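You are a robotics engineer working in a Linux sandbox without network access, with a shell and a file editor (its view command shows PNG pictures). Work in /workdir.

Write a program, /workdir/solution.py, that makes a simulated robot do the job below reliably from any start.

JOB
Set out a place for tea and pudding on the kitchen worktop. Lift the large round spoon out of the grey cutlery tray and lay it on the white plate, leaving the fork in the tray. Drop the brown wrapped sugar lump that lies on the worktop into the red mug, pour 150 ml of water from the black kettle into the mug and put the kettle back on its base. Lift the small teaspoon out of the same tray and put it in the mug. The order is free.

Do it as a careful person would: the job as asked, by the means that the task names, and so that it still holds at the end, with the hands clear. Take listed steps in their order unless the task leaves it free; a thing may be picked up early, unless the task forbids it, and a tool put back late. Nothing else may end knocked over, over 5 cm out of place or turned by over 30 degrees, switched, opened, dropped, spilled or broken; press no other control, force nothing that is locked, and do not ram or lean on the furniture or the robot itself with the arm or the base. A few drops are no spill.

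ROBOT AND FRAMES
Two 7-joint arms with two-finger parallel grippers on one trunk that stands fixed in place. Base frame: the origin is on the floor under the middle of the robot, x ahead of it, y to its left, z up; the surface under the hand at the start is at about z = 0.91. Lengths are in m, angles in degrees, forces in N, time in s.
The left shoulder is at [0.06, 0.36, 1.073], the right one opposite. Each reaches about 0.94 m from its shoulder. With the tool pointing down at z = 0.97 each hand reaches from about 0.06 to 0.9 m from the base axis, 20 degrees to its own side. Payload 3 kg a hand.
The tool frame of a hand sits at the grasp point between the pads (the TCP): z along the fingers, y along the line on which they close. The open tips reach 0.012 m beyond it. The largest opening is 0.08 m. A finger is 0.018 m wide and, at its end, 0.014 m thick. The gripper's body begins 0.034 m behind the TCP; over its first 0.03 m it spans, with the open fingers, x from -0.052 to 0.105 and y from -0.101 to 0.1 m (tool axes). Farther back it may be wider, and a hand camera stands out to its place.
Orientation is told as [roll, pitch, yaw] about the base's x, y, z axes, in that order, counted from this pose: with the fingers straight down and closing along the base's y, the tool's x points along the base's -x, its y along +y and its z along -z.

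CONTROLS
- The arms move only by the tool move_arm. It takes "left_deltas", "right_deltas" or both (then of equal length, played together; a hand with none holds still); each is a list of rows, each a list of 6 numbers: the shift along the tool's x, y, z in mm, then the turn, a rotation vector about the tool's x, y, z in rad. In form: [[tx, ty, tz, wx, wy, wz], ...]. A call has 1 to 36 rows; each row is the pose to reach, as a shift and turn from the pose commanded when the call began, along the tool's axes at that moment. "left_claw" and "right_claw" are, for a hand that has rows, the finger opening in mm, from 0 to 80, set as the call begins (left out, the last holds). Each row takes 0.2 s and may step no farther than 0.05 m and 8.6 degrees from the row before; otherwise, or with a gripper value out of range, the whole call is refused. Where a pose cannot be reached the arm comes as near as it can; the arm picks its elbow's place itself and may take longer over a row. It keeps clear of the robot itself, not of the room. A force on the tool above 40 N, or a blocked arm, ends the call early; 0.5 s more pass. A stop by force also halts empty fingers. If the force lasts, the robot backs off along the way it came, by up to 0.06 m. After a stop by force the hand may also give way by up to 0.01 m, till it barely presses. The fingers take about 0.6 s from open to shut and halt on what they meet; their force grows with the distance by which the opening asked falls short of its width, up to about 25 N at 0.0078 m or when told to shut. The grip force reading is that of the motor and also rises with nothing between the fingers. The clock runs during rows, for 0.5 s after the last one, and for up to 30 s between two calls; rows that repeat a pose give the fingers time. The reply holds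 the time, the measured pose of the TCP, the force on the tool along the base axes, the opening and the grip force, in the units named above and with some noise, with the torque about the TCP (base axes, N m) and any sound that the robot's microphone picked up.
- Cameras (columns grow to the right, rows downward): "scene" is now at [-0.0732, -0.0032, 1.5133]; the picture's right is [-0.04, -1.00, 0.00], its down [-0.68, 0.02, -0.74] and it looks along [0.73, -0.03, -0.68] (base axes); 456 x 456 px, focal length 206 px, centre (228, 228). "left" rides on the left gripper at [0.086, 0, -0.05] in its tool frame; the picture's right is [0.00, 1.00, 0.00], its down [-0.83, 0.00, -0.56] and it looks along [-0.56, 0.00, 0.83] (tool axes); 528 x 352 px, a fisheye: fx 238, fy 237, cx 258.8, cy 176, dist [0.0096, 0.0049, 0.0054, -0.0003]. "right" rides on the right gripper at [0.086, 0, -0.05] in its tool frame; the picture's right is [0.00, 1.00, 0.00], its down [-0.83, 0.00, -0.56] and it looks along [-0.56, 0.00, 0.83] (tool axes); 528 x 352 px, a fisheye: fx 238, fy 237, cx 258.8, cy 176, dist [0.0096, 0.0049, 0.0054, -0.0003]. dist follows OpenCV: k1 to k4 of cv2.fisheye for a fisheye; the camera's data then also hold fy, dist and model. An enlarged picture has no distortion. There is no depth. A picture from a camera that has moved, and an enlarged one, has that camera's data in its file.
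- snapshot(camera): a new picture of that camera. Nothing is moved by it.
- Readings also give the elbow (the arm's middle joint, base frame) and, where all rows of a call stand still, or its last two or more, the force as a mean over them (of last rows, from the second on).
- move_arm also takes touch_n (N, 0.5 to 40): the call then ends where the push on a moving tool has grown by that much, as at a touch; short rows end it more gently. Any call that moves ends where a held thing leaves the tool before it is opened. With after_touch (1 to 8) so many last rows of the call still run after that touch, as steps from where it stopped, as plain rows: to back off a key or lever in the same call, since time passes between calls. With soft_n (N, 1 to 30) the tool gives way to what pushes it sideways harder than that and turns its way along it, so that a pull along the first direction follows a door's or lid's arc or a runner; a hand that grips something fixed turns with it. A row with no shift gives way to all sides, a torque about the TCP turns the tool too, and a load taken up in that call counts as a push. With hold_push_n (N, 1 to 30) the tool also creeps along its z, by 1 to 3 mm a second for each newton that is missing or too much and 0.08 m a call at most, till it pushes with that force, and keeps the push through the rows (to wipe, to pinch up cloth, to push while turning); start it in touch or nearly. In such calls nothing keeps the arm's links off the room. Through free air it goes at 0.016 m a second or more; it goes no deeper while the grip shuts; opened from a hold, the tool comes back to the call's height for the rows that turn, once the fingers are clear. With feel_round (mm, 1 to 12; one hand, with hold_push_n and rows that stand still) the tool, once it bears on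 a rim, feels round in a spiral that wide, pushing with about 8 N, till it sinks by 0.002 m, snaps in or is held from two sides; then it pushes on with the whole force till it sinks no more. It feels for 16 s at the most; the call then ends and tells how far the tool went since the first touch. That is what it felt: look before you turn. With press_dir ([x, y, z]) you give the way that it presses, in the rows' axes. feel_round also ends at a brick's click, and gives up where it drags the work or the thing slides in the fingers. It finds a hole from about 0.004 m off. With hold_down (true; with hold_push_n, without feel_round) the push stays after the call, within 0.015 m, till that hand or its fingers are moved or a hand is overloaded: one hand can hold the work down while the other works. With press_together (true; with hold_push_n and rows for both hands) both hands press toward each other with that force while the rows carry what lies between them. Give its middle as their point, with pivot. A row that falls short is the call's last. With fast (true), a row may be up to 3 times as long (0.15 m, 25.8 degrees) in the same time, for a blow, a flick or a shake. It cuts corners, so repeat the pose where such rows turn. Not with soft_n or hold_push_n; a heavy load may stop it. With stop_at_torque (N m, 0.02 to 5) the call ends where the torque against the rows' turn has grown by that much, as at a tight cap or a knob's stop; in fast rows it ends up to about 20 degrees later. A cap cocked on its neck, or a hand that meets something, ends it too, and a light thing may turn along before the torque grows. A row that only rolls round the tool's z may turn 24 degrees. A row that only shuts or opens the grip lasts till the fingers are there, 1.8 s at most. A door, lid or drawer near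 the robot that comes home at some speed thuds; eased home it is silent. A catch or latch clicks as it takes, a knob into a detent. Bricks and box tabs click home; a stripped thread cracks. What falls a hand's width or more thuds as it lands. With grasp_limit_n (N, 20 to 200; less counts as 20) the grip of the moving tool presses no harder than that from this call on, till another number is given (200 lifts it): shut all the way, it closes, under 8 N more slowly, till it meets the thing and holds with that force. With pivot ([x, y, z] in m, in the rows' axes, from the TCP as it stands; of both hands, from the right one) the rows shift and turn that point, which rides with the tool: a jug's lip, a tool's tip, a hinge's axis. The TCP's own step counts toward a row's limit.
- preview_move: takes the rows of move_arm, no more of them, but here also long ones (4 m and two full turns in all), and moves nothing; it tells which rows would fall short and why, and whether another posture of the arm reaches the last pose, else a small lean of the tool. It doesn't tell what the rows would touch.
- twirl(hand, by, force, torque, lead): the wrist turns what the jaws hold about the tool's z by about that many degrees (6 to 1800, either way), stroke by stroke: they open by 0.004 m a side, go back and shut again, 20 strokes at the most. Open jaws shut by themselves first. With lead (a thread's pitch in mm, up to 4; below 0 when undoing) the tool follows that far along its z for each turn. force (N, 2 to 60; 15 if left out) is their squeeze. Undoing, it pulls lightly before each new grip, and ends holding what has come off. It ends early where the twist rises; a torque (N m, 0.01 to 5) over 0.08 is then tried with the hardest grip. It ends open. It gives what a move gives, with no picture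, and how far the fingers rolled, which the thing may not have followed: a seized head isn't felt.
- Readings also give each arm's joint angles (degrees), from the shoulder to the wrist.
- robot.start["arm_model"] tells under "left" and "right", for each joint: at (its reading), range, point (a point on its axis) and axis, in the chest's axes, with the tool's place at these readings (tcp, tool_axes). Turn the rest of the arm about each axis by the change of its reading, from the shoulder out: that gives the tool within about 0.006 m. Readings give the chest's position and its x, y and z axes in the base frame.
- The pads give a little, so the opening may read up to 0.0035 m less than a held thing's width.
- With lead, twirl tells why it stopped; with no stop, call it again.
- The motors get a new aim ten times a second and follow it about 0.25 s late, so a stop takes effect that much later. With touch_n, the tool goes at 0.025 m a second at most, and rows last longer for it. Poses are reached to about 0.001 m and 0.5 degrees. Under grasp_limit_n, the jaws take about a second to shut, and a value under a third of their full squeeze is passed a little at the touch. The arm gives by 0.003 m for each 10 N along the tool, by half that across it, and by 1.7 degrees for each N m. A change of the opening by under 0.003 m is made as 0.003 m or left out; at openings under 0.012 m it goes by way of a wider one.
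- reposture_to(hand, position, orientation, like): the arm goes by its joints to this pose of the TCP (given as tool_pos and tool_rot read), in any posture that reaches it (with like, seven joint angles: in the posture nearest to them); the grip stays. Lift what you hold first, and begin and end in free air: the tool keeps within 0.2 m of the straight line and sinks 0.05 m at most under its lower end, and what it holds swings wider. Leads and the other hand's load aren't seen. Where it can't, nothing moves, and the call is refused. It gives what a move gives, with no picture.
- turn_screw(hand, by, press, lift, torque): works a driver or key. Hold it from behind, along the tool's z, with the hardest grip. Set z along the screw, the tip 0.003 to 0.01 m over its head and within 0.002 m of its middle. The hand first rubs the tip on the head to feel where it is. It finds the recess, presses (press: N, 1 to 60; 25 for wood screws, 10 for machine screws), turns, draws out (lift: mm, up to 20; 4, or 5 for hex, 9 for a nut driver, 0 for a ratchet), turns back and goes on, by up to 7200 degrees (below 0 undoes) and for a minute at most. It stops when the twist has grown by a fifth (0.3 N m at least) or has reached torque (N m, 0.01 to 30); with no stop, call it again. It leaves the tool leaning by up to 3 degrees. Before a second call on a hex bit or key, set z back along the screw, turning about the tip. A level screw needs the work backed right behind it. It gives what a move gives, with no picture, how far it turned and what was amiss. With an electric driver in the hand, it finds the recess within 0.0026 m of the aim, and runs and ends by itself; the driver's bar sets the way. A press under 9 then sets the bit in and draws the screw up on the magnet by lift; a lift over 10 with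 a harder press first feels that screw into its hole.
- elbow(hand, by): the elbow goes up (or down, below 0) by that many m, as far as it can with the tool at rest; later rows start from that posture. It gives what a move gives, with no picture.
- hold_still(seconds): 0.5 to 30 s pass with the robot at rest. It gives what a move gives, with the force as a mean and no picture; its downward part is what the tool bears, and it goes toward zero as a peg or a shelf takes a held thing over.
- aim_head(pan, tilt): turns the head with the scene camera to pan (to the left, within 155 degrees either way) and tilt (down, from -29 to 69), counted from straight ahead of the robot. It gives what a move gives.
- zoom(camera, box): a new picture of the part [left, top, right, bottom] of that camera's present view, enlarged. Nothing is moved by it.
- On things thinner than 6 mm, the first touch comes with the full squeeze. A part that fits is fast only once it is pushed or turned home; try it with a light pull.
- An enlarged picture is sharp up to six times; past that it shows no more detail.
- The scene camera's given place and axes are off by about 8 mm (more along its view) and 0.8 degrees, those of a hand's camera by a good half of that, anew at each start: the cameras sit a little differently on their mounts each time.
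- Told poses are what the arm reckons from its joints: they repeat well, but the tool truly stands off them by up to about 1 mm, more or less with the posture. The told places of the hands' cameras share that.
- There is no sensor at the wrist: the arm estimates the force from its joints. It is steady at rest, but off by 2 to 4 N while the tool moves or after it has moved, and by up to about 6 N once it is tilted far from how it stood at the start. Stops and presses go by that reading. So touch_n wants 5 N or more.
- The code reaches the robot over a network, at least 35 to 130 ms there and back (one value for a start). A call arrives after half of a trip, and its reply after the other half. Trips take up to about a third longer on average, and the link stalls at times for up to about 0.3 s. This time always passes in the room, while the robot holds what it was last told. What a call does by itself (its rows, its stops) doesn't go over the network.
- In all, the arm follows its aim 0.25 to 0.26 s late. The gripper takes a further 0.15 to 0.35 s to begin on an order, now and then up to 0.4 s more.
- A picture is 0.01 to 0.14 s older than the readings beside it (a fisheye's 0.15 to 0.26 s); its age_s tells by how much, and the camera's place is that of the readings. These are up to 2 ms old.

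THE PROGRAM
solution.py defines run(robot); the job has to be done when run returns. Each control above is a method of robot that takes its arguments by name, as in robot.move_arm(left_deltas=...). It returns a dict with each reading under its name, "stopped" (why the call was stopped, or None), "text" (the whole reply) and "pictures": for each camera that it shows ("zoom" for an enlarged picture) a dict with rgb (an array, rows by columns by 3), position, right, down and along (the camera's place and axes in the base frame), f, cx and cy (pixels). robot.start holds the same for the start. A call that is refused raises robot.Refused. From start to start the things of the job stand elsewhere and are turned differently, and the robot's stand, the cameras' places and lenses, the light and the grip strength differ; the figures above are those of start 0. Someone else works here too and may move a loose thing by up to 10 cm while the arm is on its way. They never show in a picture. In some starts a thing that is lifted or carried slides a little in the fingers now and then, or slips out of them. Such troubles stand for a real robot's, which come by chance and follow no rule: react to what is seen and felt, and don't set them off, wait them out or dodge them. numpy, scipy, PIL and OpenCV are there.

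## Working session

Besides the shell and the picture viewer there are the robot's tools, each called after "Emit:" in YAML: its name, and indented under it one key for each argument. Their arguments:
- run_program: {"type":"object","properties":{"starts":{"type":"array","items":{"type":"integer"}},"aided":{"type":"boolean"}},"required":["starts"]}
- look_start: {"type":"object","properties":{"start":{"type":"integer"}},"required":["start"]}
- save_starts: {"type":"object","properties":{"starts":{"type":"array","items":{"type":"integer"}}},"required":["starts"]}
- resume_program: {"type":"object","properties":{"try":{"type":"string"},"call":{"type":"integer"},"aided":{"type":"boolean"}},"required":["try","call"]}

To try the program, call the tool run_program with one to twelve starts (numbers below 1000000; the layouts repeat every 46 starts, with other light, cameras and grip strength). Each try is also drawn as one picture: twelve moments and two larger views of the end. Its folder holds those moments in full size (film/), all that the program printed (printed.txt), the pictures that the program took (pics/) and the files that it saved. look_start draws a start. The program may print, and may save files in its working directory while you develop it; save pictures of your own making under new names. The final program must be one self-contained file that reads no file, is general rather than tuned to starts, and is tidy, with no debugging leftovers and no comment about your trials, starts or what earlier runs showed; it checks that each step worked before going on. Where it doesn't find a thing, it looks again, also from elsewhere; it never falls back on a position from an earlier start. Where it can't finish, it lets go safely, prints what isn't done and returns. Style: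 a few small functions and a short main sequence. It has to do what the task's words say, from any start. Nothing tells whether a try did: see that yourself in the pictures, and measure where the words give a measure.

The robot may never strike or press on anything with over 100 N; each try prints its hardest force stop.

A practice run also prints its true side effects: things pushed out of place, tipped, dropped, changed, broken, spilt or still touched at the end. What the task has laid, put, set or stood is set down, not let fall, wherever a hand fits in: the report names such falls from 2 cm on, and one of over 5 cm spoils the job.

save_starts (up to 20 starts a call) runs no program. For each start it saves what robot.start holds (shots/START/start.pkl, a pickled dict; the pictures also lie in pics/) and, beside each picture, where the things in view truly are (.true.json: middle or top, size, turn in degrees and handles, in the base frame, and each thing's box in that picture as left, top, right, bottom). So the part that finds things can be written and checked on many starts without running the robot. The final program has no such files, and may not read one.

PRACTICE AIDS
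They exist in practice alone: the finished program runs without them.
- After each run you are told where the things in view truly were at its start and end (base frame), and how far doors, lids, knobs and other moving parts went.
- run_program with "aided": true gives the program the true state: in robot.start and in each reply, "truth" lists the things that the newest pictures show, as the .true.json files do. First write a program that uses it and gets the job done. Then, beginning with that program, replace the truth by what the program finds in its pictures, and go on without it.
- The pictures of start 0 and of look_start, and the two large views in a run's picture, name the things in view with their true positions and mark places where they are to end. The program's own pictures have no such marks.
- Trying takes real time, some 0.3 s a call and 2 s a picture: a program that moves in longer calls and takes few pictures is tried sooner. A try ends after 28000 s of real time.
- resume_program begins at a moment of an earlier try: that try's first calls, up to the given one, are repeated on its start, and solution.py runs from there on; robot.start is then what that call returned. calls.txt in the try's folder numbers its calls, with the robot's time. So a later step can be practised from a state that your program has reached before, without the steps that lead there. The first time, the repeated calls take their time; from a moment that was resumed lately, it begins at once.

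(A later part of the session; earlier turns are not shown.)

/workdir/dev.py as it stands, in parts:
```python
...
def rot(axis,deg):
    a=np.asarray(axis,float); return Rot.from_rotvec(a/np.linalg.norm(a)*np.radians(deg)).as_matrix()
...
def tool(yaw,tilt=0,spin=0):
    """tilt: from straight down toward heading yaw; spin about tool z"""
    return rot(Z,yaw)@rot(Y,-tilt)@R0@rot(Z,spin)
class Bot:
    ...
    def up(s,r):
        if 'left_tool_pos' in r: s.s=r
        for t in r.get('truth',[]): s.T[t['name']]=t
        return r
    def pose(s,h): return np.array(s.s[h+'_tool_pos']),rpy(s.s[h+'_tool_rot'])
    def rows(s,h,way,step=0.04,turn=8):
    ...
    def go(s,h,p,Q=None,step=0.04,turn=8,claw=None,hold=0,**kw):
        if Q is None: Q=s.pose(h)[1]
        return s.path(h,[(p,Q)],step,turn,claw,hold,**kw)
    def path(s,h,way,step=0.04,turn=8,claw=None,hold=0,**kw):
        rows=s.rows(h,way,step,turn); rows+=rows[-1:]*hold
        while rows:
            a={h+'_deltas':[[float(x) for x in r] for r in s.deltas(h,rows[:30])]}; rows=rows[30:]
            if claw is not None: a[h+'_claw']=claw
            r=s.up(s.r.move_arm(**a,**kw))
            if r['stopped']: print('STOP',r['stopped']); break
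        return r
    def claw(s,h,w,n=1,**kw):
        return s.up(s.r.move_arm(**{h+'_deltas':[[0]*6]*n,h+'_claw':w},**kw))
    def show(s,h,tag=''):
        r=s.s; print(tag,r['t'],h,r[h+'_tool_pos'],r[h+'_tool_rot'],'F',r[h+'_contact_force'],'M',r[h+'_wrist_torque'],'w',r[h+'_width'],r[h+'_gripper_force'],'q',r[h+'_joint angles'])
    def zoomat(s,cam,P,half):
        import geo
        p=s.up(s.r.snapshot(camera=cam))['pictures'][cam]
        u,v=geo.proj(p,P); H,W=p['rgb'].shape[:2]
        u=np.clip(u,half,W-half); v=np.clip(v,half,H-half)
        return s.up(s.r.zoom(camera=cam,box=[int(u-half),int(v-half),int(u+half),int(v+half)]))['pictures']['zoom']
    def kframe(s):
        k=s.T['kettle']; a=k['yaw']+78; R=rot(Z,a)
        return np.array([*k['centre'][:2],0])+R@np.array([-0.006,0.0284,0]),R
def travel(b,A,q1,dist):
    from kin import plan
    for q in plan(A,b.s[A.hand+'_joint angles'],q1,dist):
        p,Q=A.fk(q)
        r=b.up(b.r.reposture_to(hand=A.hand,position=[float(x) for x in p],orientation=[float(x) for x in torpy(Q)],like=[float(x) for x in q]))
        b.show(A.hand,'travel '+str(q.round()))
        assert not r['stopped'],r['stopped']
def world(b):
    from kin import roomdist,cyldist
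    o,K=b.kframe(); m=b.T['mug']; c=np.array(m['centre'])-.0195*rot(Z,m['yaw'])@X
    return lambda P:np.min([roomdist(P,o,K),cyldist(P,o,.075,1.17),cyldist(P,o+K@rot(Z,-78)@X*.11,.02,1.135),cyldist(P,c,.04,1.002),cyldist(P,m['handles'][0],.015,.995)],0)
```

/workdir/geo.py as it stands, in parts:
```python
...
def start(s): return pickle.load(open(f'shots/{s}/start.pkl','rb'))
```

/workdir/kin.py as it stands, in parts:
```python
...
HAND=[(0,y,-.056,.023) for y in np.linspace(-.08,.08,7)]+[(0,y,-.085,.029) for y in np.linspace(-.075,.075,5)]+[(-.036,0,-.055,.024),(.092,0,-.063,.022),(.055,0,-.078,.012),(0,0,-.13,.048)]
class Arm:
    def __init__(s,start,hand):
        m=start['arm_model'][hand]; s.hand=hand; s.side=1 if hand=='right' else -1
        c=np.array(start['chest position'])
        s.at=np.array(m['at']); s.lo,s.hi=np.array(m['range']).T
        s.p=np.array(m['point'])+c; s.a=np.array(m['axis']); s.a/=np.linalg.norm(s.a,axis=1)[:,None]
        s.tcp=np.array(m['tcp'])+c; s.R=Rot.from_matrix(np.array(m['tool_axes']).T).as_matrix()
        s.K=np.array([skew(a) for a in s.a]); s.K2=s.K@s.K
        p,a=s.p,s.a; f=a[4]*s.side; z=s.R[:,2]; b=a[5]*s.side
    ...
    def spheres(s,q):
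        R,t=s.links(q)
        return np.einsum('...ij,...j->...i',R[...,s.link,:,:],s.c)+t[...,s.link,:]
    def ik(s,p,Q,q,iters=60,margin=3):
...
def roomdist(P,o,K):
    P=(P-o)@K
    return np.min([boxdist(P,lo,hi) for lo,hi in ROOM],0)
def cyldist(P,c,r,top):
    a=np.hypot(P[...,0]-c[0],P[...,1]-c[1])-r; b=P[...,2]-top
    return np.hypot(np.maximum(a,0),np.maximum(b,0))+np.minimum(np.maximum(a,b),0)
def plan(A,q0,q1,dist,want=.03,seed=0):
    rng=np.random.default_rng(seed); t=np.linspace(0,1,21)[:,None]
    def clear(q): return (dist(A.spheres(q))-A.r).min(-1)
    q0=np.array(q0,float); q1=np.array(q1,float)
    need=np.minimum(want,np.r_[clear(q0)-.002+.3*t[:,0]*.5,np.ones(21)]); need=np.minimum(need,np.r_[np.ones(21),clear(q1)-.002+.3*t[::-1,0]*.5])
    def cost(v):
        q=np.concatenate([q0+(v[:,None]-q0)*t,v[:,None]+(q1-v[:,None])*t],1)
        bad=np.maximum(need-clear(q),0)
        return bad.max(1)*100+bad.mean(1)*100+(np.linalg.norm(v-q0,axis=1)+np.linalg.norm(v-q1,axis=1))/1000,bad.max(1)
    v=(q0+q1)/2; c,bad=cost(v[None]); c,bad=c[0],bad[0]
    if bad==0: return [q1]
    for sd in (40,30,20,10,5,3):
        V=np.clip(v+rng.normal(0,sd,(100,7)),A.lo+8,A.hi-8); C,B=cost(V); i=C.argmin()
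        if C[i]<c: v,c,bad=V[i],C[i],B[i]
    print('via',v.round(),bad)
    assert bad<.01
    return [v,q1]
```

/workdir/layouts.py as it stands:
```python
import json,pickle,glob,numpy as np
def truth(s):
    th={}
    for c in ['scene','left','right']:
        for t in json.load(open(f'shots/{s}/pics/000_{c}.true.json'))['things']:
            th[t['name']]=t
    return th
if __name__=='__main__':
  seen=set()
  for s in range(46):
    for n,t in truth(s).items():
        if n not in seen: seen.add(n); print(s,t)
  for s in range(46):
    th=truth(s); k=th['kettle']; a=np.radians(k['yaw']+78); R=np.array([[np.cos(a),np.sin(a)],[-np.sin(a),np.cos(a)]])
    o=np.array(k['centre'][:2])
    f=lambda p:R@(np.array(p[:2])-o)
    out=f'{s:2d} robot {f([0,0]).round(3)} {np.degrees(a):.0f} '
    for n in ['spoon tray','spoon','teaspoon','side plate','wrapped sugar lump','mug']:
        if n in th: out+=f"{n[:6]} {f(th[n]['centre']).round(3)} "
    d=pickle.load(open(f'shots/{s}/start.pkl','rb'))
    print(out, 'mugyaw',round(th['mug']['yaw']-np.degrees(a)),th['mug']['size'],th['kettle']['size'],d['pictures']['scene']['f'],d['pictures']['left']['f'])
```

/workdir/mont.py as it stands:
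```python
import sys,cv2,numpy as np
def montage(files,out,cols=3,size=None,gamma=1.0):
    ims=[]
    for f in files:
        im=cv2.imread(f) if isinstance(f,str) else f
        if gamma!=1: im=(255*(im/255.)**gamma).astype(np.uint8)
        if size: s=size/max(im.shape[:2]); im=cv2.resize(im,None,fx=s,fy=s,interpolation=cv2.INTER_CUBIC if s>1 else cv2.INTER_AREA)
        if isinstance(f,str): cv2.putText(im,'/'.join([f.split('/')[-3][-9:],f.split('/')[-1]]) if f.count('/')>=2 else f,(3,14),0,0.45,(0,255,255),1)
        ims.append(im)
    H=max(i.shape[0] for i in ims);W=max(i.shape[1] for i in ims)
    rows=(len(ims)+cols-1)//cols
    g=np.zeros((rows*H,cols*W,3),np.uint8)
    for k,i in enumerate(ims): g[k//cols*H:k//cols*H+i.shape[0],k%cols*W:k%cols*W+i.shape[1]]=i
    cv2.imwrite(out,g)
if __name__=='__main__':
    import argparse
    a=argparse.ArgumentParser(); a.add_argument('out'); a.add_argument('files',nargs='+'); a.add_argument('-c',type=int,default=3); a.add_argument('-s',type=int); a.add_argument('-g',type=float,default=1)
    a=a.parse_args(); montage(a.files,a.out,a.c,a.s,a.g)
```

View /workdir/mine/m.png

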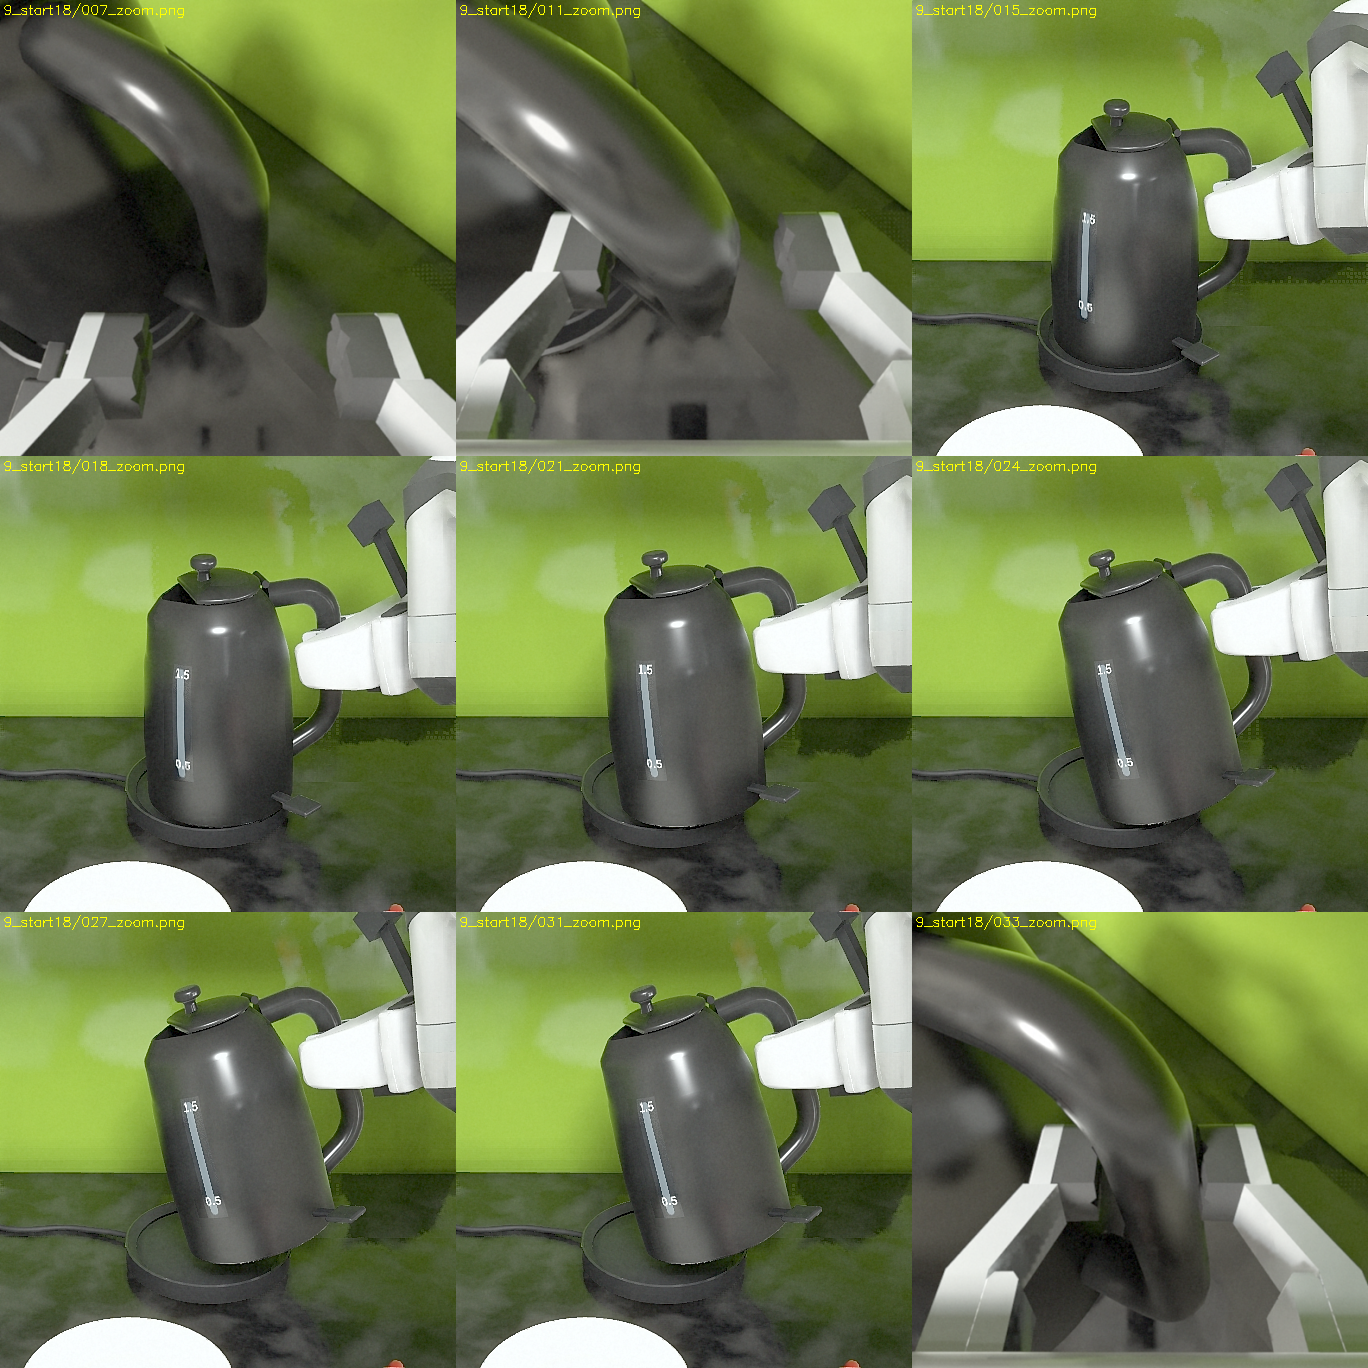

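```bash
cd /workdir && cat > solution.py <<'E'
import sys; sys.path.insert(0,'/workdir')
from dev import *
from kin import *
def run(robot):
    b=Bot(robot); o,K=b.kframe()
    k=lambda *p:o+K@np.array(p)
    A=Arm(robot.start,'right'); hd=rot(Z,-78)@X
    b.go('left',[0.3,0.4,1.25],tool(0))
    phi,pitch=45,3
    Q=K@tool(102-phi,90-pitch,180); p=k(*(hd*.1145+[0,0,1.075]))
    pre=p-0.04*Q[:,2]+[0,0,0.0]
    q,e=A.ik(pre,Q,[30,30,-40,110,115,70,70]); print(q,e)
    travel(b,A,q,world(b))
    b.go('right',p-0.03*Q[:,2],Q,claw=38,hold=3); b.show('right')
    b.go('right',p+0.03*Q[:,2],Q,step=.005,touch_n=5); b.show('right'); print('depth',(b.pose('right')[0]-p)@Q)
    p=p+0.021*Q[:,2]
    b.go('right',p,Q)
    b.zoomat('right',p,110)
    b.claw('right',0,5); b.show('right','shut')
    b.zoomat('right',p,110)
    for dz in (.01,.02,.04,.06):
        b.go('right',p+[0,0,dz],Q,step=.005,hold=3); b.show('right',dz)
        b.zoomat('scene',k(0,-0.03,1.03),45); t=b.T['kettle']; print(t['centre'],t['yaw'],t['tilt'],t['handles'])
    b.zoomat('right',p,110)
E
```

```text
(no output)
```

Emit:
run_program:
  starts: [18]
  aided: true

```text
start 18: the program crashed; ended at 7 s after 3 calls; force stops 0; side effects: none; picture: runs/010_start18/film.png
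truly, at the start (base frame, m): spoon middle [0.6, 0.225, 0.917], turned 0.0 degrees; side plate middle [0.632, 0.041, 0.921], turned 77.0 degrees; wrapped sugar lump middle [0.671, -0.308, 0.916], turned -35.0 degrees; mug middle [0.542, -0.175, 0.956], turned -7.0 degrees; kettle middle [0.866, -0.064, 1.03], turned -78.0 degrees; teaspoon middle [0.6, 0.315, 0.917], turned 0.0 degrees; spoon tray middle [0.6, 0.28, 0.925], turned 90.0 degrees; fork middle [0.6, 0.365, 0.917], turned 0.0 degrees; kettle lid middle [0.861, -0.039, 1.136], turned to -0.0 degrees (shut 0.0, open 82.0); kettle switch middle [0.78, -0.107, 0.948], turned to 0.0 degrees (shut 0.0, open 14.0)
truly, at the end (base frame, m): spoon middle [0.6, 0.225, 0.917], turned 0.0 degrees; side plate middle [0.632, 0.041, 0.921], turned 77.0 degrees; wrapped sugar lump middle [0.671, -0.308, 0.916], turned -35.0 degrees; mug middle [0.542, -0.175, 0.956], turned -7.0 degrees; kettle middle [0.869, -0.066, 1.03], turned -75.0 degrees; teaspoon middle [0.6, 0.315, 0.917], turned 0.0 degrees; kettle lid middle [0.863, -0.041, 1.136], turned to -0.0 degrees (shut 0.0, open 82.0); kettle switch middle [0.786, -0.114, 0.948], turned to 0.0 degrees (shut 0.0, open 14.0); kettle base middle [0.86, -0.035, 0.921], turned -78.0 degrees; cutlery drawer middle [0.648, -0.14, 0.797], slid to 0.0 (shut 0.0, open 0.42)
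truly, parts that move: kettle lid turns from 0 (shut) to 82 (open) degrees: -0 at the start, -0 to -0 on the way, -0 at the end; kettle switch turns from 0 (shut) to 14 (open) degrees: 0 at the start, 0 to 0 on the way, 0 at the end; cutlery drawer slides from 0 (shut) to 420 (open) mm: 0 at the start, 0 to 0 on the way, 0 at the end
[ 29.30112371  43.57350665 -35.29803967  84.35672735 125.0821665
  70.19484152  59.92354191] 3.6116677055146856e-05
via [ 40.   5. -26. 120.  40. 122.  43.] 0.0
travel [ 40.   5. -26. 120.  40. 122.  43.] 4.6 right [0.3578, -0.1345, 1.1036] [-37.8, 70.8, -58.5] F [-0.9, -3.5, 1.5] M [0.0, 0.04, -0.11] w 0.0801 0.1 q [39.3, 5.0, -24.8, 120.2, 39.7, 121.6, 43.0]
travel [ 29.  44. -35.  84. 125.  70.  60.] 7.2 right [0.8257, -0.1429, 1.0849] [20.8, 83.7, -91.8] F [0.3, -0.5, -0.2] M [-0.21, -0.07, 0.1] w 0.0801 0.2 q [30.7, 40.4, -34.7, 86.6, 116.1, 76.0, 59.1]
Traceback (most recent call last):
  File "solution.py", line 13, in run
    travel(b,A,q,world(b))
    ~~~~~~^^^^^^^^^^^^^^^^
  File "/workdir/dev.py", line 64, in travel
    assert not r['stopped'],r['stopped']
           ^^^^^^^^^^^^^^^^
AssertionError: stopped (right hand): the arm was blocked; the commanded pose is now the measured one
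```

```bash
cd /workdir && sed -i 's/^class Arm:/HAND+=[(0,y,z,.014) for y in (-.05,.05) for z in (0,-.02)]\nclass Arm:/' kin.py && python3 - <<'E'
s=open('solution.py').read()
s=s.replace("pre=p-0.04*Q[:,2]+[0,0,0.0]","pre=p-0.07*Q[:,2]+[0,0,0.03]-.02*Q[:,1]*np.sign(Q[1,1])*-1")
s=s.replace("    b.go('right',p-0.03*Q[:,2],Q,claw=38,hold=3); b.show('right')","    b.claw('right',38); b.go('right',p-0.03*Q[:,2],Q,hold=1); b.show('right')")
open('solution.py','w').write(s)
E
```

```text
(no output)
```

Emit:
run_program:
  starts: [18]
  aided: true

```text
start 18: the program crashed; ended at 8 s after 3 calls; force stops 0; side effects: none; picture: runs/011_start18/film.png
truly, at the start (base frame, m): spoon middle [0.6, 0.225, 0.917], turned 0.0 degrees; side plate middle [0.632, 0.041, 0.921], turned 77.0 degrees; wrapped sugar lump middle [0.671, -0.308, 0.916], turned -35.0 degrees; mug middle [0.542, -0.175, 0.956], turned -7.0 degrees; kettle middle [0.866, -0.064, 1.03], turned -78.0 degrees; teaspoon middle [0.6, 0.315, 0.917], turned 0.0 degrees; spoon tray middle [0.6, 0.28, 0.925], turned 90.0 degrees; fork middle [0.6, 0.365, 0.917], turned 0.0 degrees; kettle lid middle [0.861, -0.039, 1.136], turned to -0.0 degrees (shut 0.0, open 82.0); kettle switch middle [0.78, -0.107, 0.948], turned to 0.0 degrees (shut 0.0, open 14.0)
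truly, at the end (base frame, m): spoon middle [0.6, 0.225, 0.917], turned 0.0 degrees; side plate middle [0.632, 0.041, 0.921], turned 77.0 degrees; wrapped sugar lump middle [0.671, -0.308, 0.916], turned -35.0 degrees; mug middle [0.542, -0.175, 0.956], turned -7.0 degrees; kettle middle [0.866, -0.064, 1.03], turned -78.0 degrees; teaspoon middle [0.6, 0.315, 0.917], turned 0.0 degrees; kettle lid middle [0.861, -0.039, 1.136], turned to -0.0 degrees (shut 0.0, open 82.0); kettle switch middle [0.78, -0.107, 0.948], turned to 0.0 degrees (shut 0.0, open 14.0); kettle base middle [0.86, -0.035, 0.921], turned -78.0 degrees; cutlery drawer middle [0.648, -0.14, 0.797], slid to 0.0 (shut 0.0, open 0.42)
truly, parts that move: kettle lid turns from 0 (shut) to 82 (open) degrees: -0 at the start, -0 to -0 on the way, -0 at the end; kettle switch turns from 0 (shut) to 14 (open) degrees: 0 at the start, 0 to 0 on the way, 0 at the end; cutlery drawer slides from 0 (shut) to 420 (open) mm: 0 at the start, 0 to 0 on the way, 0 at the end
[ 31.73455606  35.01594058 -36.99691161  93.37881787 121.65805229
  70.75940849  58.79347746] 1.3794883074752458e-05
via [ 23.   4.  -3. 111.  26.  92.  28.] 0.0
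travel [ 23.   4.  -3. 111.  26.  92.  28.] 5.1 right [0.4802, -0.1092, 1.0916] [9.2, 35.0, -10.8] F [0.5, -1.2, 0.9] M [0.09, 0.0, -0.04] w 0.0801 0.1 q [23.4, 3.6, -3.2, 111.1, 25.6, 91.7, 28.5]
travel [ 32.  35. -37.  93. 122.  71.  59.] 7.8 right [0.7803, -0.1401, 1.104] [30.2, 78.9, -78.3] F [0.7, -2.2, -0.2] M [-0.06, -0.05, 0.16] w 0.0801 0.1 q [31.9, 31.0, -33.2, 95.2, 106.6, 75.1, 55.2]
Traceback (most recent call last):
  File "solution.py", line 13, in run
    travel(b,A,q,world(b))
    ~~~~~~^^^^^^^^^^^^^^^^
  File "/workdir/dev.py", line 64, in travel
    assert not r['stopped'],r['stopped']
           ^^^^^^^^^^^^^^^^
AssertionError: stopped (right hand): the arm was blocked; the commanded pose is now the measured one
```

```bash
cd /workdir && python3 - <<'E'
from geo import *
from kin import *
np.set_printoptions(suppress=True,linewidth=200,precision=3)
st=start(18);A=Arm(st,'right');o,K=kframe(18)
for q,a,b in (([31.9, 31.0, -33.2, 95.2, 106.6, 75.1, 55.2],[23.4, 3.6, -3.2, 111.1, 25.6, 91.7, 28.5],[31.7,35,-37,93.4,121.7,70.8,58.8]),([30.7, 40.4, -34.7, 86.6, 116.1, 76.0, 59.1],[39.3, 5.0, -24.8, 120.2, 39.7, 121.6, 43.0],[29.3,43.6,-35.3,84.4,125.1,70.2,59.9])):
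    C=A.spheres(q); print((roomdist(C,o,K)-A.r)); print((np.array(q)-a)/(np.array(b)-a)); print(C[12:16]-o)
    print(cyldist(C,o,.075,1.17)-A.r)
E
python3 mont.py mine/m.png runs/011_start18/film/1[01]*.png runs/010_start18/film/11*.png -c 3; cat runs/011_start18/calls.txt
```

```text
[ 0.258  0.235  0.223  0.128  0.157  0.194  0.11   0.085  0.074  0.074  0.063  0.05   0.054  0.029 -0.006  0.046  0.173  0.175  0.178  0.181  0.183  0.178  0.169  0.172  0.173  0.161  0.149  0.138
  0.144  0.148  0.192  0.1    0.175  0.179  0.185  0.188  0.139]
[1.024 0.873 0.888 0.898 0.843 0.794 0.881]
[[-0.216 -0.267  1.181]
 [-0.185 -0.292  1.161]
 [-0.156 -0.327  1.144]
 [-0.138 -0.275  1.134]]
[0.672 0.635 0.611 0.544 0.521 0.501 0.45  0.399 0.35  0.306 0.26  0.201 0.215 0.216 0.233 0.179 0.12  0.107 0.096 0.088 0.083 0.083 0.086 0.136 0.12  0.11  0.105 0.107 0.091 0.088 0.112 0.134 0.067
 0.083 0.036 0.056 0.162]
[ 0.248  0.221  0.205  0.105  0.14   0.181  0.112  0.095  0.086  0.078  0.069  0.046  0.057  0.031 -0.004  0.046  0.155  0.156  0.157  0.158  0.159  0.153  0.128  0.152  0.153  0.155  0.146  0.132
  0.121  0.17   0.19   0.1    0.159  0.161  0.144  0.151  0.143]
[0.86  0.917 0.943 0.939 0.895 0.887 0.953]
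[[-0.183 -0.264  1.148]
 [-0.152 -0.29   1.128]
 [-0.125 -0.325  1.109]
 [-0.104 -0.275  1.104]]
[0.657 0.609 0.574 0.502 0.479 0.46  0.403 0.354 0.309 0.269 0.23  0.181 0.192 0.198 0.219 0.165 0.084 0.076 0.071 0.071 0.074 0.082 0.093 0.104 0.095 0.093 0.099 0.11  0.072 0.07  0.098 0.119 0.03
 0.049 0.039 0.056 0.135]
1 3.1 s move_arm
2 5.1 s reposture_to
3 7.8 s reposture_to
```

View /workdir/mine/m.png

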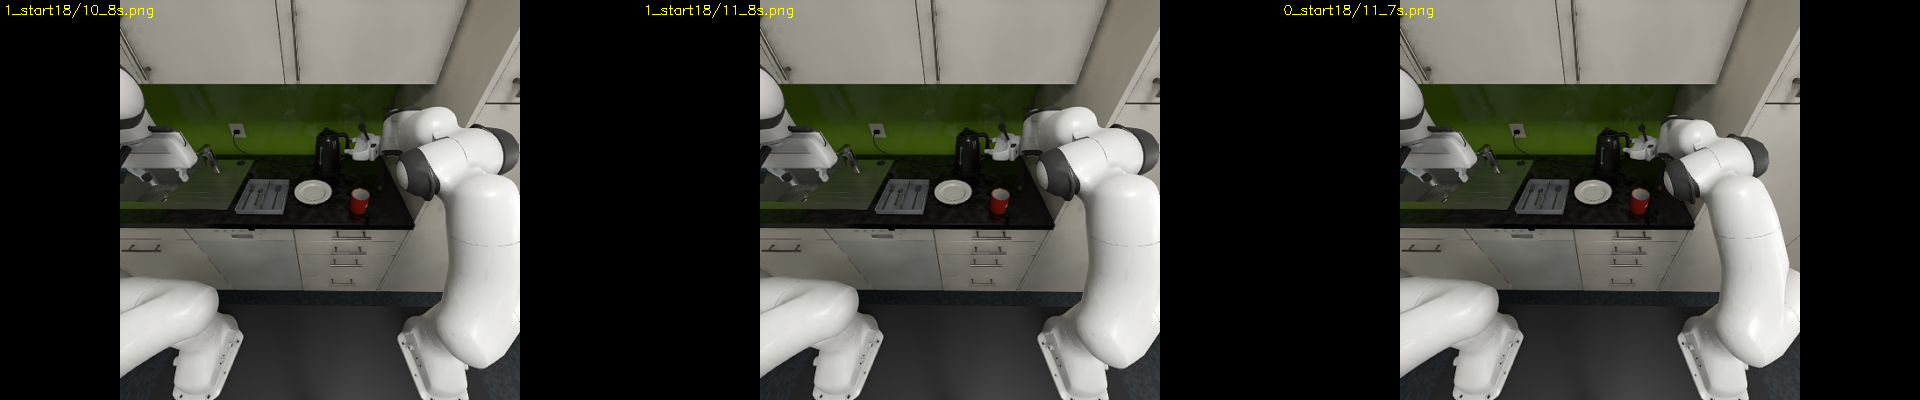

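```bash
cd /workdir && sed -i 's/^    q0=np.array(q0,float); q1=np.array(q1,float)/&\n    assert clear(q1)>.005,clear(q1)/' kin.py && cat > solution.py <<'E'
import sys; sys.path.insert(0,'/workdir')
from dev import *
from kin import *
def run(robot):
    b=Bot(robot); o,K=b.kframe()
    k=lambda *p:o+K@np.array(p)
    A=Arm(robot.start,'right')
    bar=lambda a:k(*(rot(Z,a)@X*.1145+[0,0,1.075]))
    def kt(tag=''):
        b.zoomat('scene',k(0,-0.03,1.03),45); t=b.T['kettle']; print(tag,t['centre'],t['yaw'],t['tilt'],t['handles'])
    b.go('left',[0.3,0.4,1.25],tool(0))
    Q=K@tool(40,87,180); p=bar(-78)
    pre=p-0.06*Q[:,2]+[0,0,0.0]
    q,e=A.ik(pre,Q,[30,30,-40,110,115,70,70]); print(q,e)
    travel(b,A,q,world(b))
    b.claw('right',42); b.go('right',p,Q,step=.01); b.show('right')
    b.claw('right',27)
    b.path('right',[(bar(a),Q) for a in np.linspace(-78,-113,12)]); b.show('right'); kt('turned')
    p=bar(-113)
    b.claw('right',34)
    b.go('right',p+0.03*Q[:,2],Q,step=.005,touch_n=5); b.show('right'); print('depth',(b.pose('right')[0]-p)@Q); kt()
    p=p+0.021*Q[:,2]
    b.go('right',p,Q)
    b.zoomat('right',p,110)
    b.claw('right',0,5); b.show('right','shut'); kt()
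    b.zoomat('right',p,110)
    for dz in (.01,.03,.06):
        b.go('right',p+[0,0,dz],Q,step=.005,hold=3); b.show('right',dz); kt()
    b.zoomat('right',p,110)
E
```

```text
(no output)
```

Emit:
run_program:
  starts: [18]
  aided: true

```text
start 18: the program ran to its end; ended at 31 s after 32 calls; force stops 0; side effects: kettle is still touched; picture: runs/012_start18/film.png
truly, at the start (base frame, m): spoon middle [0.6, 0.225, 0.917], turned 0.0 degrees; side plate middle [0.632, 0.041, 0.921], turned 77.0 degrees; wrapped sugar lump middle [0.671, -0.308, 0.916], turned -35.0 degrees; mug middle [0.542, -0.175, 0.956], turned -7.0 degrees; kettle middle [0.866, -0.064, 1.03], turned -78.0 degrees; teaspoon middle [0.6, 0.315, 0.917], turned 0.0 degrees; spoon tray middle [0.6, 0.28, 0.925], turned 90.0 degrees; fork middle [0.6, 0.365, 0.917], turned 0.0 degrees; kettle lid middle [0.861, -0.039, 1.136], turned to -0.0 degrees (shut 0.0, open 82.0); kettle switch middle [0.78, -0.107, 0.948], turned to 0.0 degrees (shut 0.0, open 14.0)
truly, at the end (base frame, m): spoon middle [0.6, 0.225, 0.917], turned 0.0 degrees; side plate middle [0.632, 0.041, 0.921], turned 77.0 degrees; wrapped sugar lump middle [0.671, -0.308, 0.916], turned -35.0 degrees; mug middle [0.542, -0.175, 0.956], turned -7.0 degrees; kettle middle [0.833, -0.062, 1.076], turned -105.0 degrees; teaspoon middle [0.6, 0.315, 0.917], turned 0.0 degrees; kettle lid middle [0.849, -0.034, 1.181], turned to -0.0 degrees (shut 0.0, open 82.0); kettle switch middle [0.731, -0.063, 1.003], turned to 0.0 degrees (shut 0.0, open 14.0); kettle base middle [0.86, -0.035, 0.921], turned -78.0 degrees; cutlery drawer middle [0.648, -0.14, 0.797], slid to 0.0 (shut 0.0,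 open 0.42)
truly, parts that move: kettle lid turns from 0 (shut) to 82 (open) degrees: -0 at the start, -0 to -0 on the way, -0 at the end; kettle switch turns from 0 (shut) to 14 (open) degrees: 0 at the start, 0 to 0 on the way, 0 at the end; cutlery drawer slides from 0 (shut) to 420 (open) mm: 0 at the start, 0 to 0 on the way, 0 at the end; portion drawer slides from 0 (shut) to 420 (open) mm: 0 at the start, 0 to 0 on the way, 0 at the end
[ 37.87775651  34.72560781 -36.36091236  96.70422301 138.2983655
  53.36658119  49.51350093] 2.8635859700944293e-05
via [ 30. -24.  12. 155.  50.  62.  38.] 0.0
travel [ 30. -24.  12. 155.  50.  62.  38.] 5.1 right [0.2674, -0.0441, 1.012] [14.9, 35.2, -22.8] F [1.1, -1.1, 0.5] M [0.03, 0.06, 0.06] w 0.0801 0.1 q [29.4, -24.3, 12.4, 155.0, 50.4, 62.0, 38.1]
travel [ 38.  35. -36.  97. 138.  53.  50.] 8.1 right [0.838, -0.1858, 1.0778] [2.0, 86.8, -137.9] F [-1.1, -2.5, -0.1] M [-0.17, -0.04, -0.02] w 0.0801 0.1 q [35.8, 34.0, -33.7, 96.3, 137.2, 52.4, 48.8]
 11.1 right [0.8831, -0.1479, 1.0753] [-5.0, 87.0, -145.2] F [-1.4, -3.3, 0.4] M [-0.23, -0.16, 0.12] w 0.042 0.1 q [34.0, 43.4, -31.4, 81.6, 138.9, 47.0, 53.4]
 15.3 right [0.8167, -0.148, 1.0757] [5.9, 87.4, -134.5] F [0.8, -10.5, 2.4] M [-0.13, -0.1, -0.03] w 0.028 3.8 q [39.0, 31.4, -32.1, 99.5, 141.6, 49.6, 43.7]
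turned [0.85, -0.059, 1.03] -104.0 0 [[0.829, -0.143, 1.05]]
STOP stopped in row 2 (right hand): the force on the tool changed by as much as was asked; the commanded pose now lies on the row's line, as far along as the tool got
 18.7 right [0.8168, -0.1428, 1.0753] [8.6, 87.3, -131.4] F [0.6, -1.3, -0.8] M [0.03, -0.05, 0.02] w 0.0343 0.2 q [38.7, 31.5, -31.4, 99.2, 141.3, 49.5, 43.6]
depth [3.00651035e-04 2.36962734e-03 4.56671753e-06]
 [0.849, -0.06, 1.03] -105.0 0 [[0.827, -0.144, 1.049]]
shut 22.2 right [0.8293, -0.1263, 1.0729] [-5.9, 86.7, -145.8] F [-1.9, -1.9, -2.1] M [0.03, -0.35, -0.03] w 0.0 27.8 q [38.5, 34.3, -30.4, 94.8, 141.3, 47.2, 45.8]
 [0.845, -0.06, 1.03] -111.0 0 [[0.814, -0.141, 1.049]]
0.01 24.6 right [0.8317, -0.1273, 1.0841] [0.7, 87.1, -139.3] F [0.0, -1.1, -2.8] M [0.15, -0.24, -0.1] w 0.0 27.7 q [38.3, 33.8, -30.4, 94.0, 140.8, 46.6, 46.2]
 [0.846, -0.061, 1.03] -110.0 0 [[0.816, -0.143, 1.049]]
0.03 27.0 right [0.8319, -0.1281, 1.1036] [5.8, 86.8, -134.2] F [-1.0, -2.5, -12.0] M [-0.96, 0.09, -0.08] w 0.0 29.6 q [38.5, 32.2, -30.4, 93.5, 138.6, 44.8, 47.7]
 [0.834, -0.062, 1.044] -105.0 5 [[0.813, -0.145, 1.068]]
0.06 30.6 right [0.831, -0.1279, 1.1349] [-6.8, 86.9, -146.8] F [0.1, -1.6, -12.9] M [-0.95, -0.13, -0.16] w 0.0 29.3 q [38.5, 29.8, -30.1, 92.6, 135.8, 42.4, 50.8]
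 [0.833, -0.062, 1.076] -105.0 5 [[0.813, -0.145, 1.1]]
```

```bash
cd /workdir && python3 mont.py mine/m.png runs/012_start18/pics/0*_zoom.png runs/012_start18/pics/0[2-3]*_right.png -g 0.6 -c 4 -s 420
```

```text
(no output)
```

View /workdir/mine/m.png

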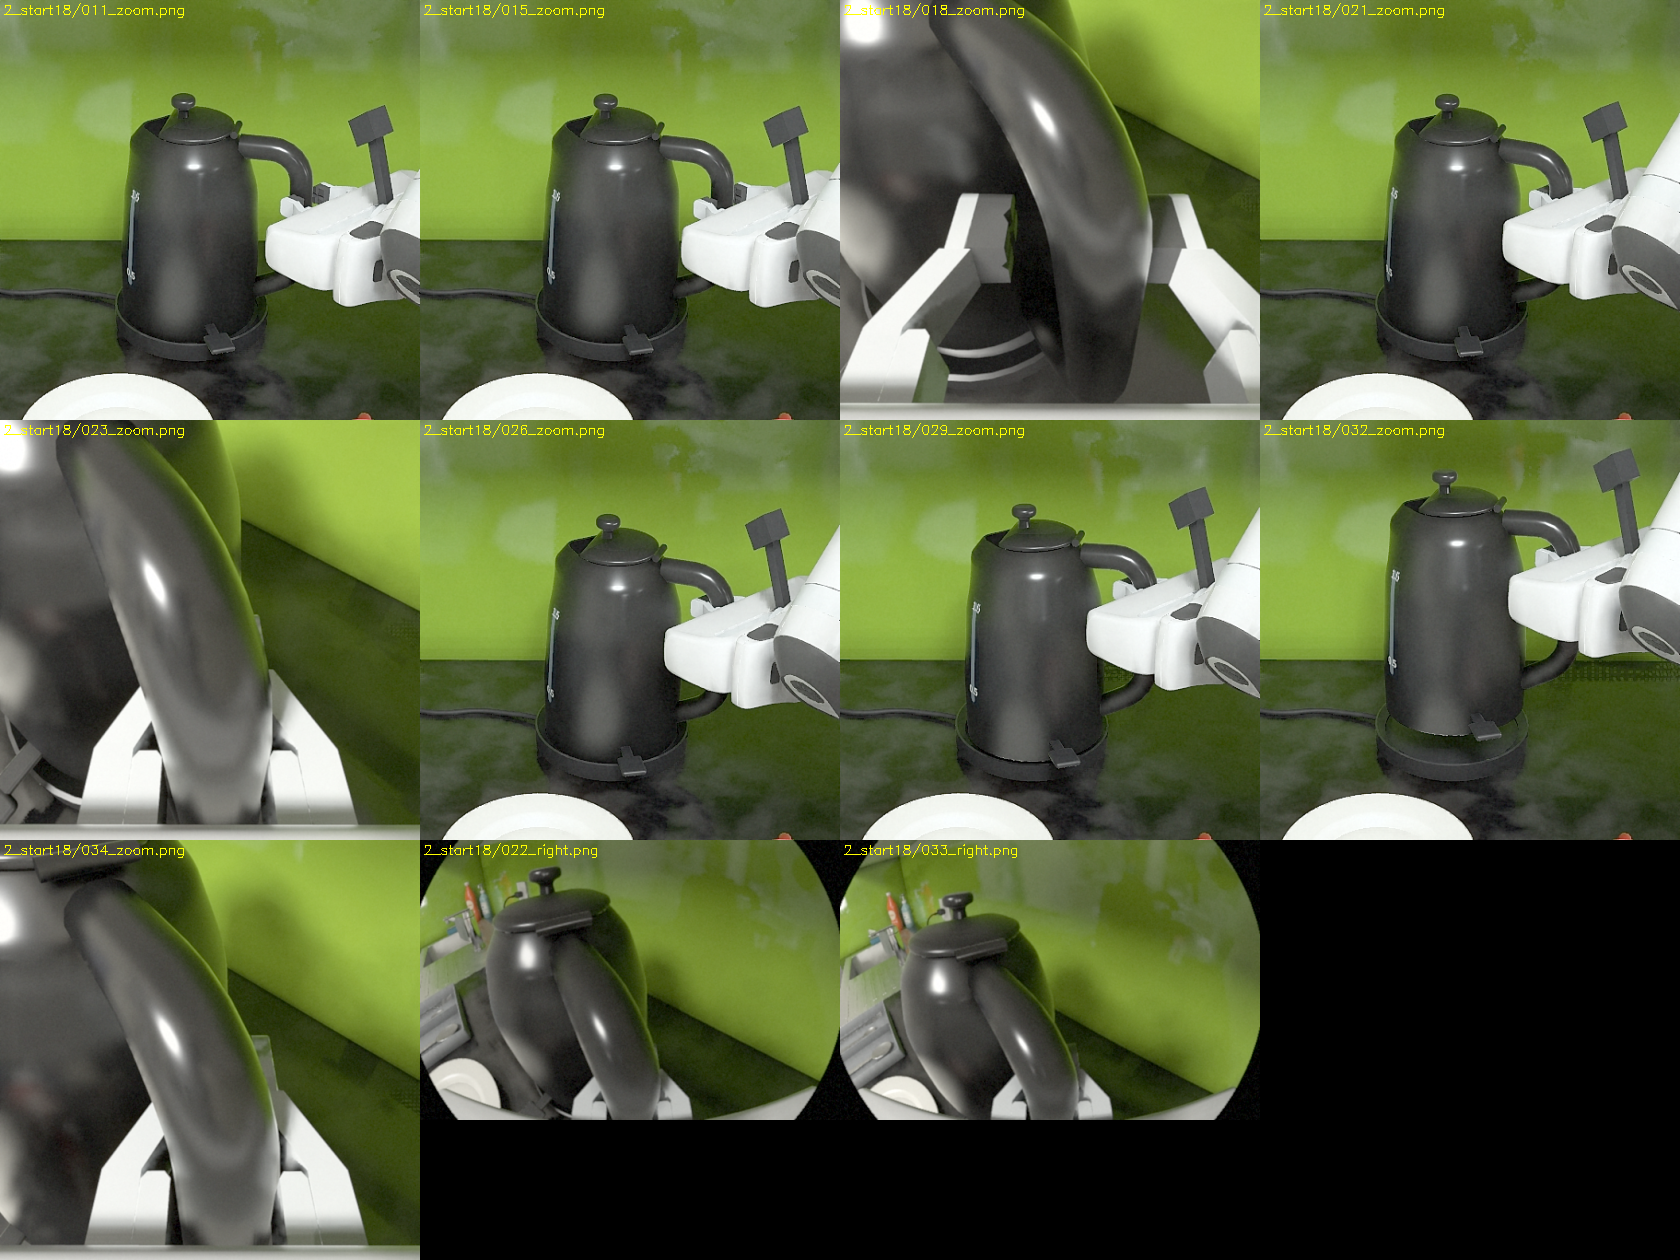

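```bash
cd /workdir && cat >> dev.py <<'E'
KREF={('kettle','centre'):(0.029,0,0.104),('kettle','handles'):(0.1165,0,0.123),('kettle lid','centre'):(0.0043,0,0.21),('kettle lid','pivot'):(0.045,0,0.209),('kettle lid','handles'):(-0.009,0,0.232),('kettle switch','centre'):(0.0538,-0.0932,0.022),('kettle switch','pivot'):(0.0344,-0.0595,0.022)}
def kettle_true(truth):
    T={t['name']:t for t in truth}; a=[];c=[]
    if 'kettle' not in T: return None
    for (n,key),v in KREF.items():
        if n in T: a.append(v); c.append(np.ravel(T[n][key]))
    if len(a)<4: return None
    a=np.array(a);c=np.array(c)
    R=Rot.align_vectors(c-c.mean(0),a-a.mean(0))[0].as_matrix()
    return c.mean(0)-R@a.mean(0),R
def simulate(A,q,rows,dist,extra=None):
    worst=1; qs=[]
    for p,Q in rows:
        q,e=A.ik(p,Q,q,iters=20); qs.append(q)
        if e>2e-3: return -1,q
    qs=np.array(qs)
    return (dist(A.spheres(qs))-A.r).min(),qs[-1]
def variant(n):
    import os
    f='/workdir/mine/counter'; i=int(open(f).read()) if os.path.exists(f) else 0
    open(f,'w').write(str(i+1)); return i%n
E
rm -f mine/counter; cat > solution.py <<'E'
import sys; sys.path.insert(0,'/workdir')
from dev import *
from kin import *
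np.set_printoptions(suppress=True,precision=1,linewidth=200)
def run(robot):
    b=Bot(robot); o,K=b.kframe(); h='right'
    yaw,phi,zg=[(-78,50,1.075),(-78,50,1.05),(-108,25,1.05),(-108,25,1.085)][variant(4)]; print('VARIANT',yaw,phi,zg)
    k=lambda *p:o+K@np.array(p)
    A=Arm(robot.start,'right'); dist=world(b)
    bar=lambda a:k(*(rot(Z,a)@X*(.1165-(zg-1.049)*.07)+[0,0,zg]))
    def kt(tag=''):
        t=kettle_true(b.s['truth']); p,Q=b.pose(h)
        if t is None: print(tag,'unseen'); return
        x,R=t; g=R.T@(p-x); G=R.T@Q
        print(tag,'tcp in kettle',g*1000,'tool z',np.degrees([np.arctan2(G[1,2],-G[0,2]),np.arcsin(G[2,2])]),'roll',np.degrees(np.arcsin(G[2,1])).round(1),'tilt',np.degrees([np.arcsin(R[2,0]),np.arcsin(R[2,1])]),'w',b.s[h+'_width'],b.s[h+'_gripper_force'],'F',b.s[h+'_contact_force'],b.s[h+'_wrist_torque'])
        return t
    m=b.T['mug']; mug=np.array(m['centre'])-.0195*rot(Z,m['yaw'])@X; mug[2]=1.002
    b.go('left',[0.3,0.4,1.25],tool(0))
    Q=K@tool(41,87,180); p=bar(-78)
    q,e=A.ik(p-0.06*Q[:,2],Q,[30,30,-40,110,115,70,70])
    travel(b,A,q,dist)
    b.claw('right',42); b.go('right',p,Q,step=.01)
    if yaw!=-78:
        b.claw('right',29)
        b.path('right',[(bar(a),K@tool(41,87,180)) for a in np.linspace(-78,yaw-2,12)]); b.claw('right',34)
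    Q=K@tool(yaw+180-phi,87,180); p=bar(yaw)+.021*Q[:,2]
    b.go('right',p,Q,step=.005)
    b.claw('right',0,5); robot.snapshot(camera='scene'); b.up(robot.hold_still(seconds=.5)); kt('shut')
    for dz in (.03,.11):
        b.go('right',p+[0,0,dz],Q,step=.005,hold=2); x,R=kt(dz)
    b.zoomat('scene',k(0,-0.03,1.1),45)
    p,Q=b.pose(h); g=R.T@(p-x); G=R.T@Q; lip=np.array([-.06,0,.196])
    def kp(head,tilt,L):
        R=K@rot(Z,head+180)@rot(Y,-tilt); return L+R@(g-lip),R@G
    def pourpose(head,t):
        d=K@rot(Z,head)@X
        return kp(head,t,mug-d*np.interp(t,[30,65],[.06,.02])+[0,0,np.interp(t,[0,30,65],[.22,.16,.03])])
    res=[]
    for head in range(20,140,10):
        way=[pourpose(head,t) for t in (10,30,50,65,90)]
        c,q=simulate(A,b.s[h+'_joint angles'],b.rows(h,way),lambda P:roomdist(P,o,K)); res.append((c,head))
    print([(round(c,3),x) for c,x in res]); head=max(res,key=lambda r:min(r[0],.05)-abs(r[1]-90)*1e-4)[1]
    b.go(h,*pourpose(head,10),step=.02,turn=3); kt('over')
    L=mug+[-.1,.17,.2]; b.go('left',L,tool(-60,0))
    for t in (30,45,55,62,68,72,76,80,84,88):
        b.path(h,[pourpose(head,t)],step=.01,turn=2,hold=2); f0=b.s[h+'_contact_force'][2]
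        b.up(robot.hold_still(seconds=2)); df=b.s[h+'_contact_force'][2]-f0
        kt(f'{t} df {df:.1f}')
        if t>60:
            b.zoomat('left',mug,44); b.zoomat('right',mug,70); b.zoomat('scene',mug+[0,0,.05],45)
        if df>.5: break
    print(b.s['text'], b.s['truth'])
    b.path(h,[pourpose(head,t) for t in (65,50,30,10)],step=.02,turn=4); kt('back')
    b.zoomat('left',mug,44)
E
```

```text
(no output)
```

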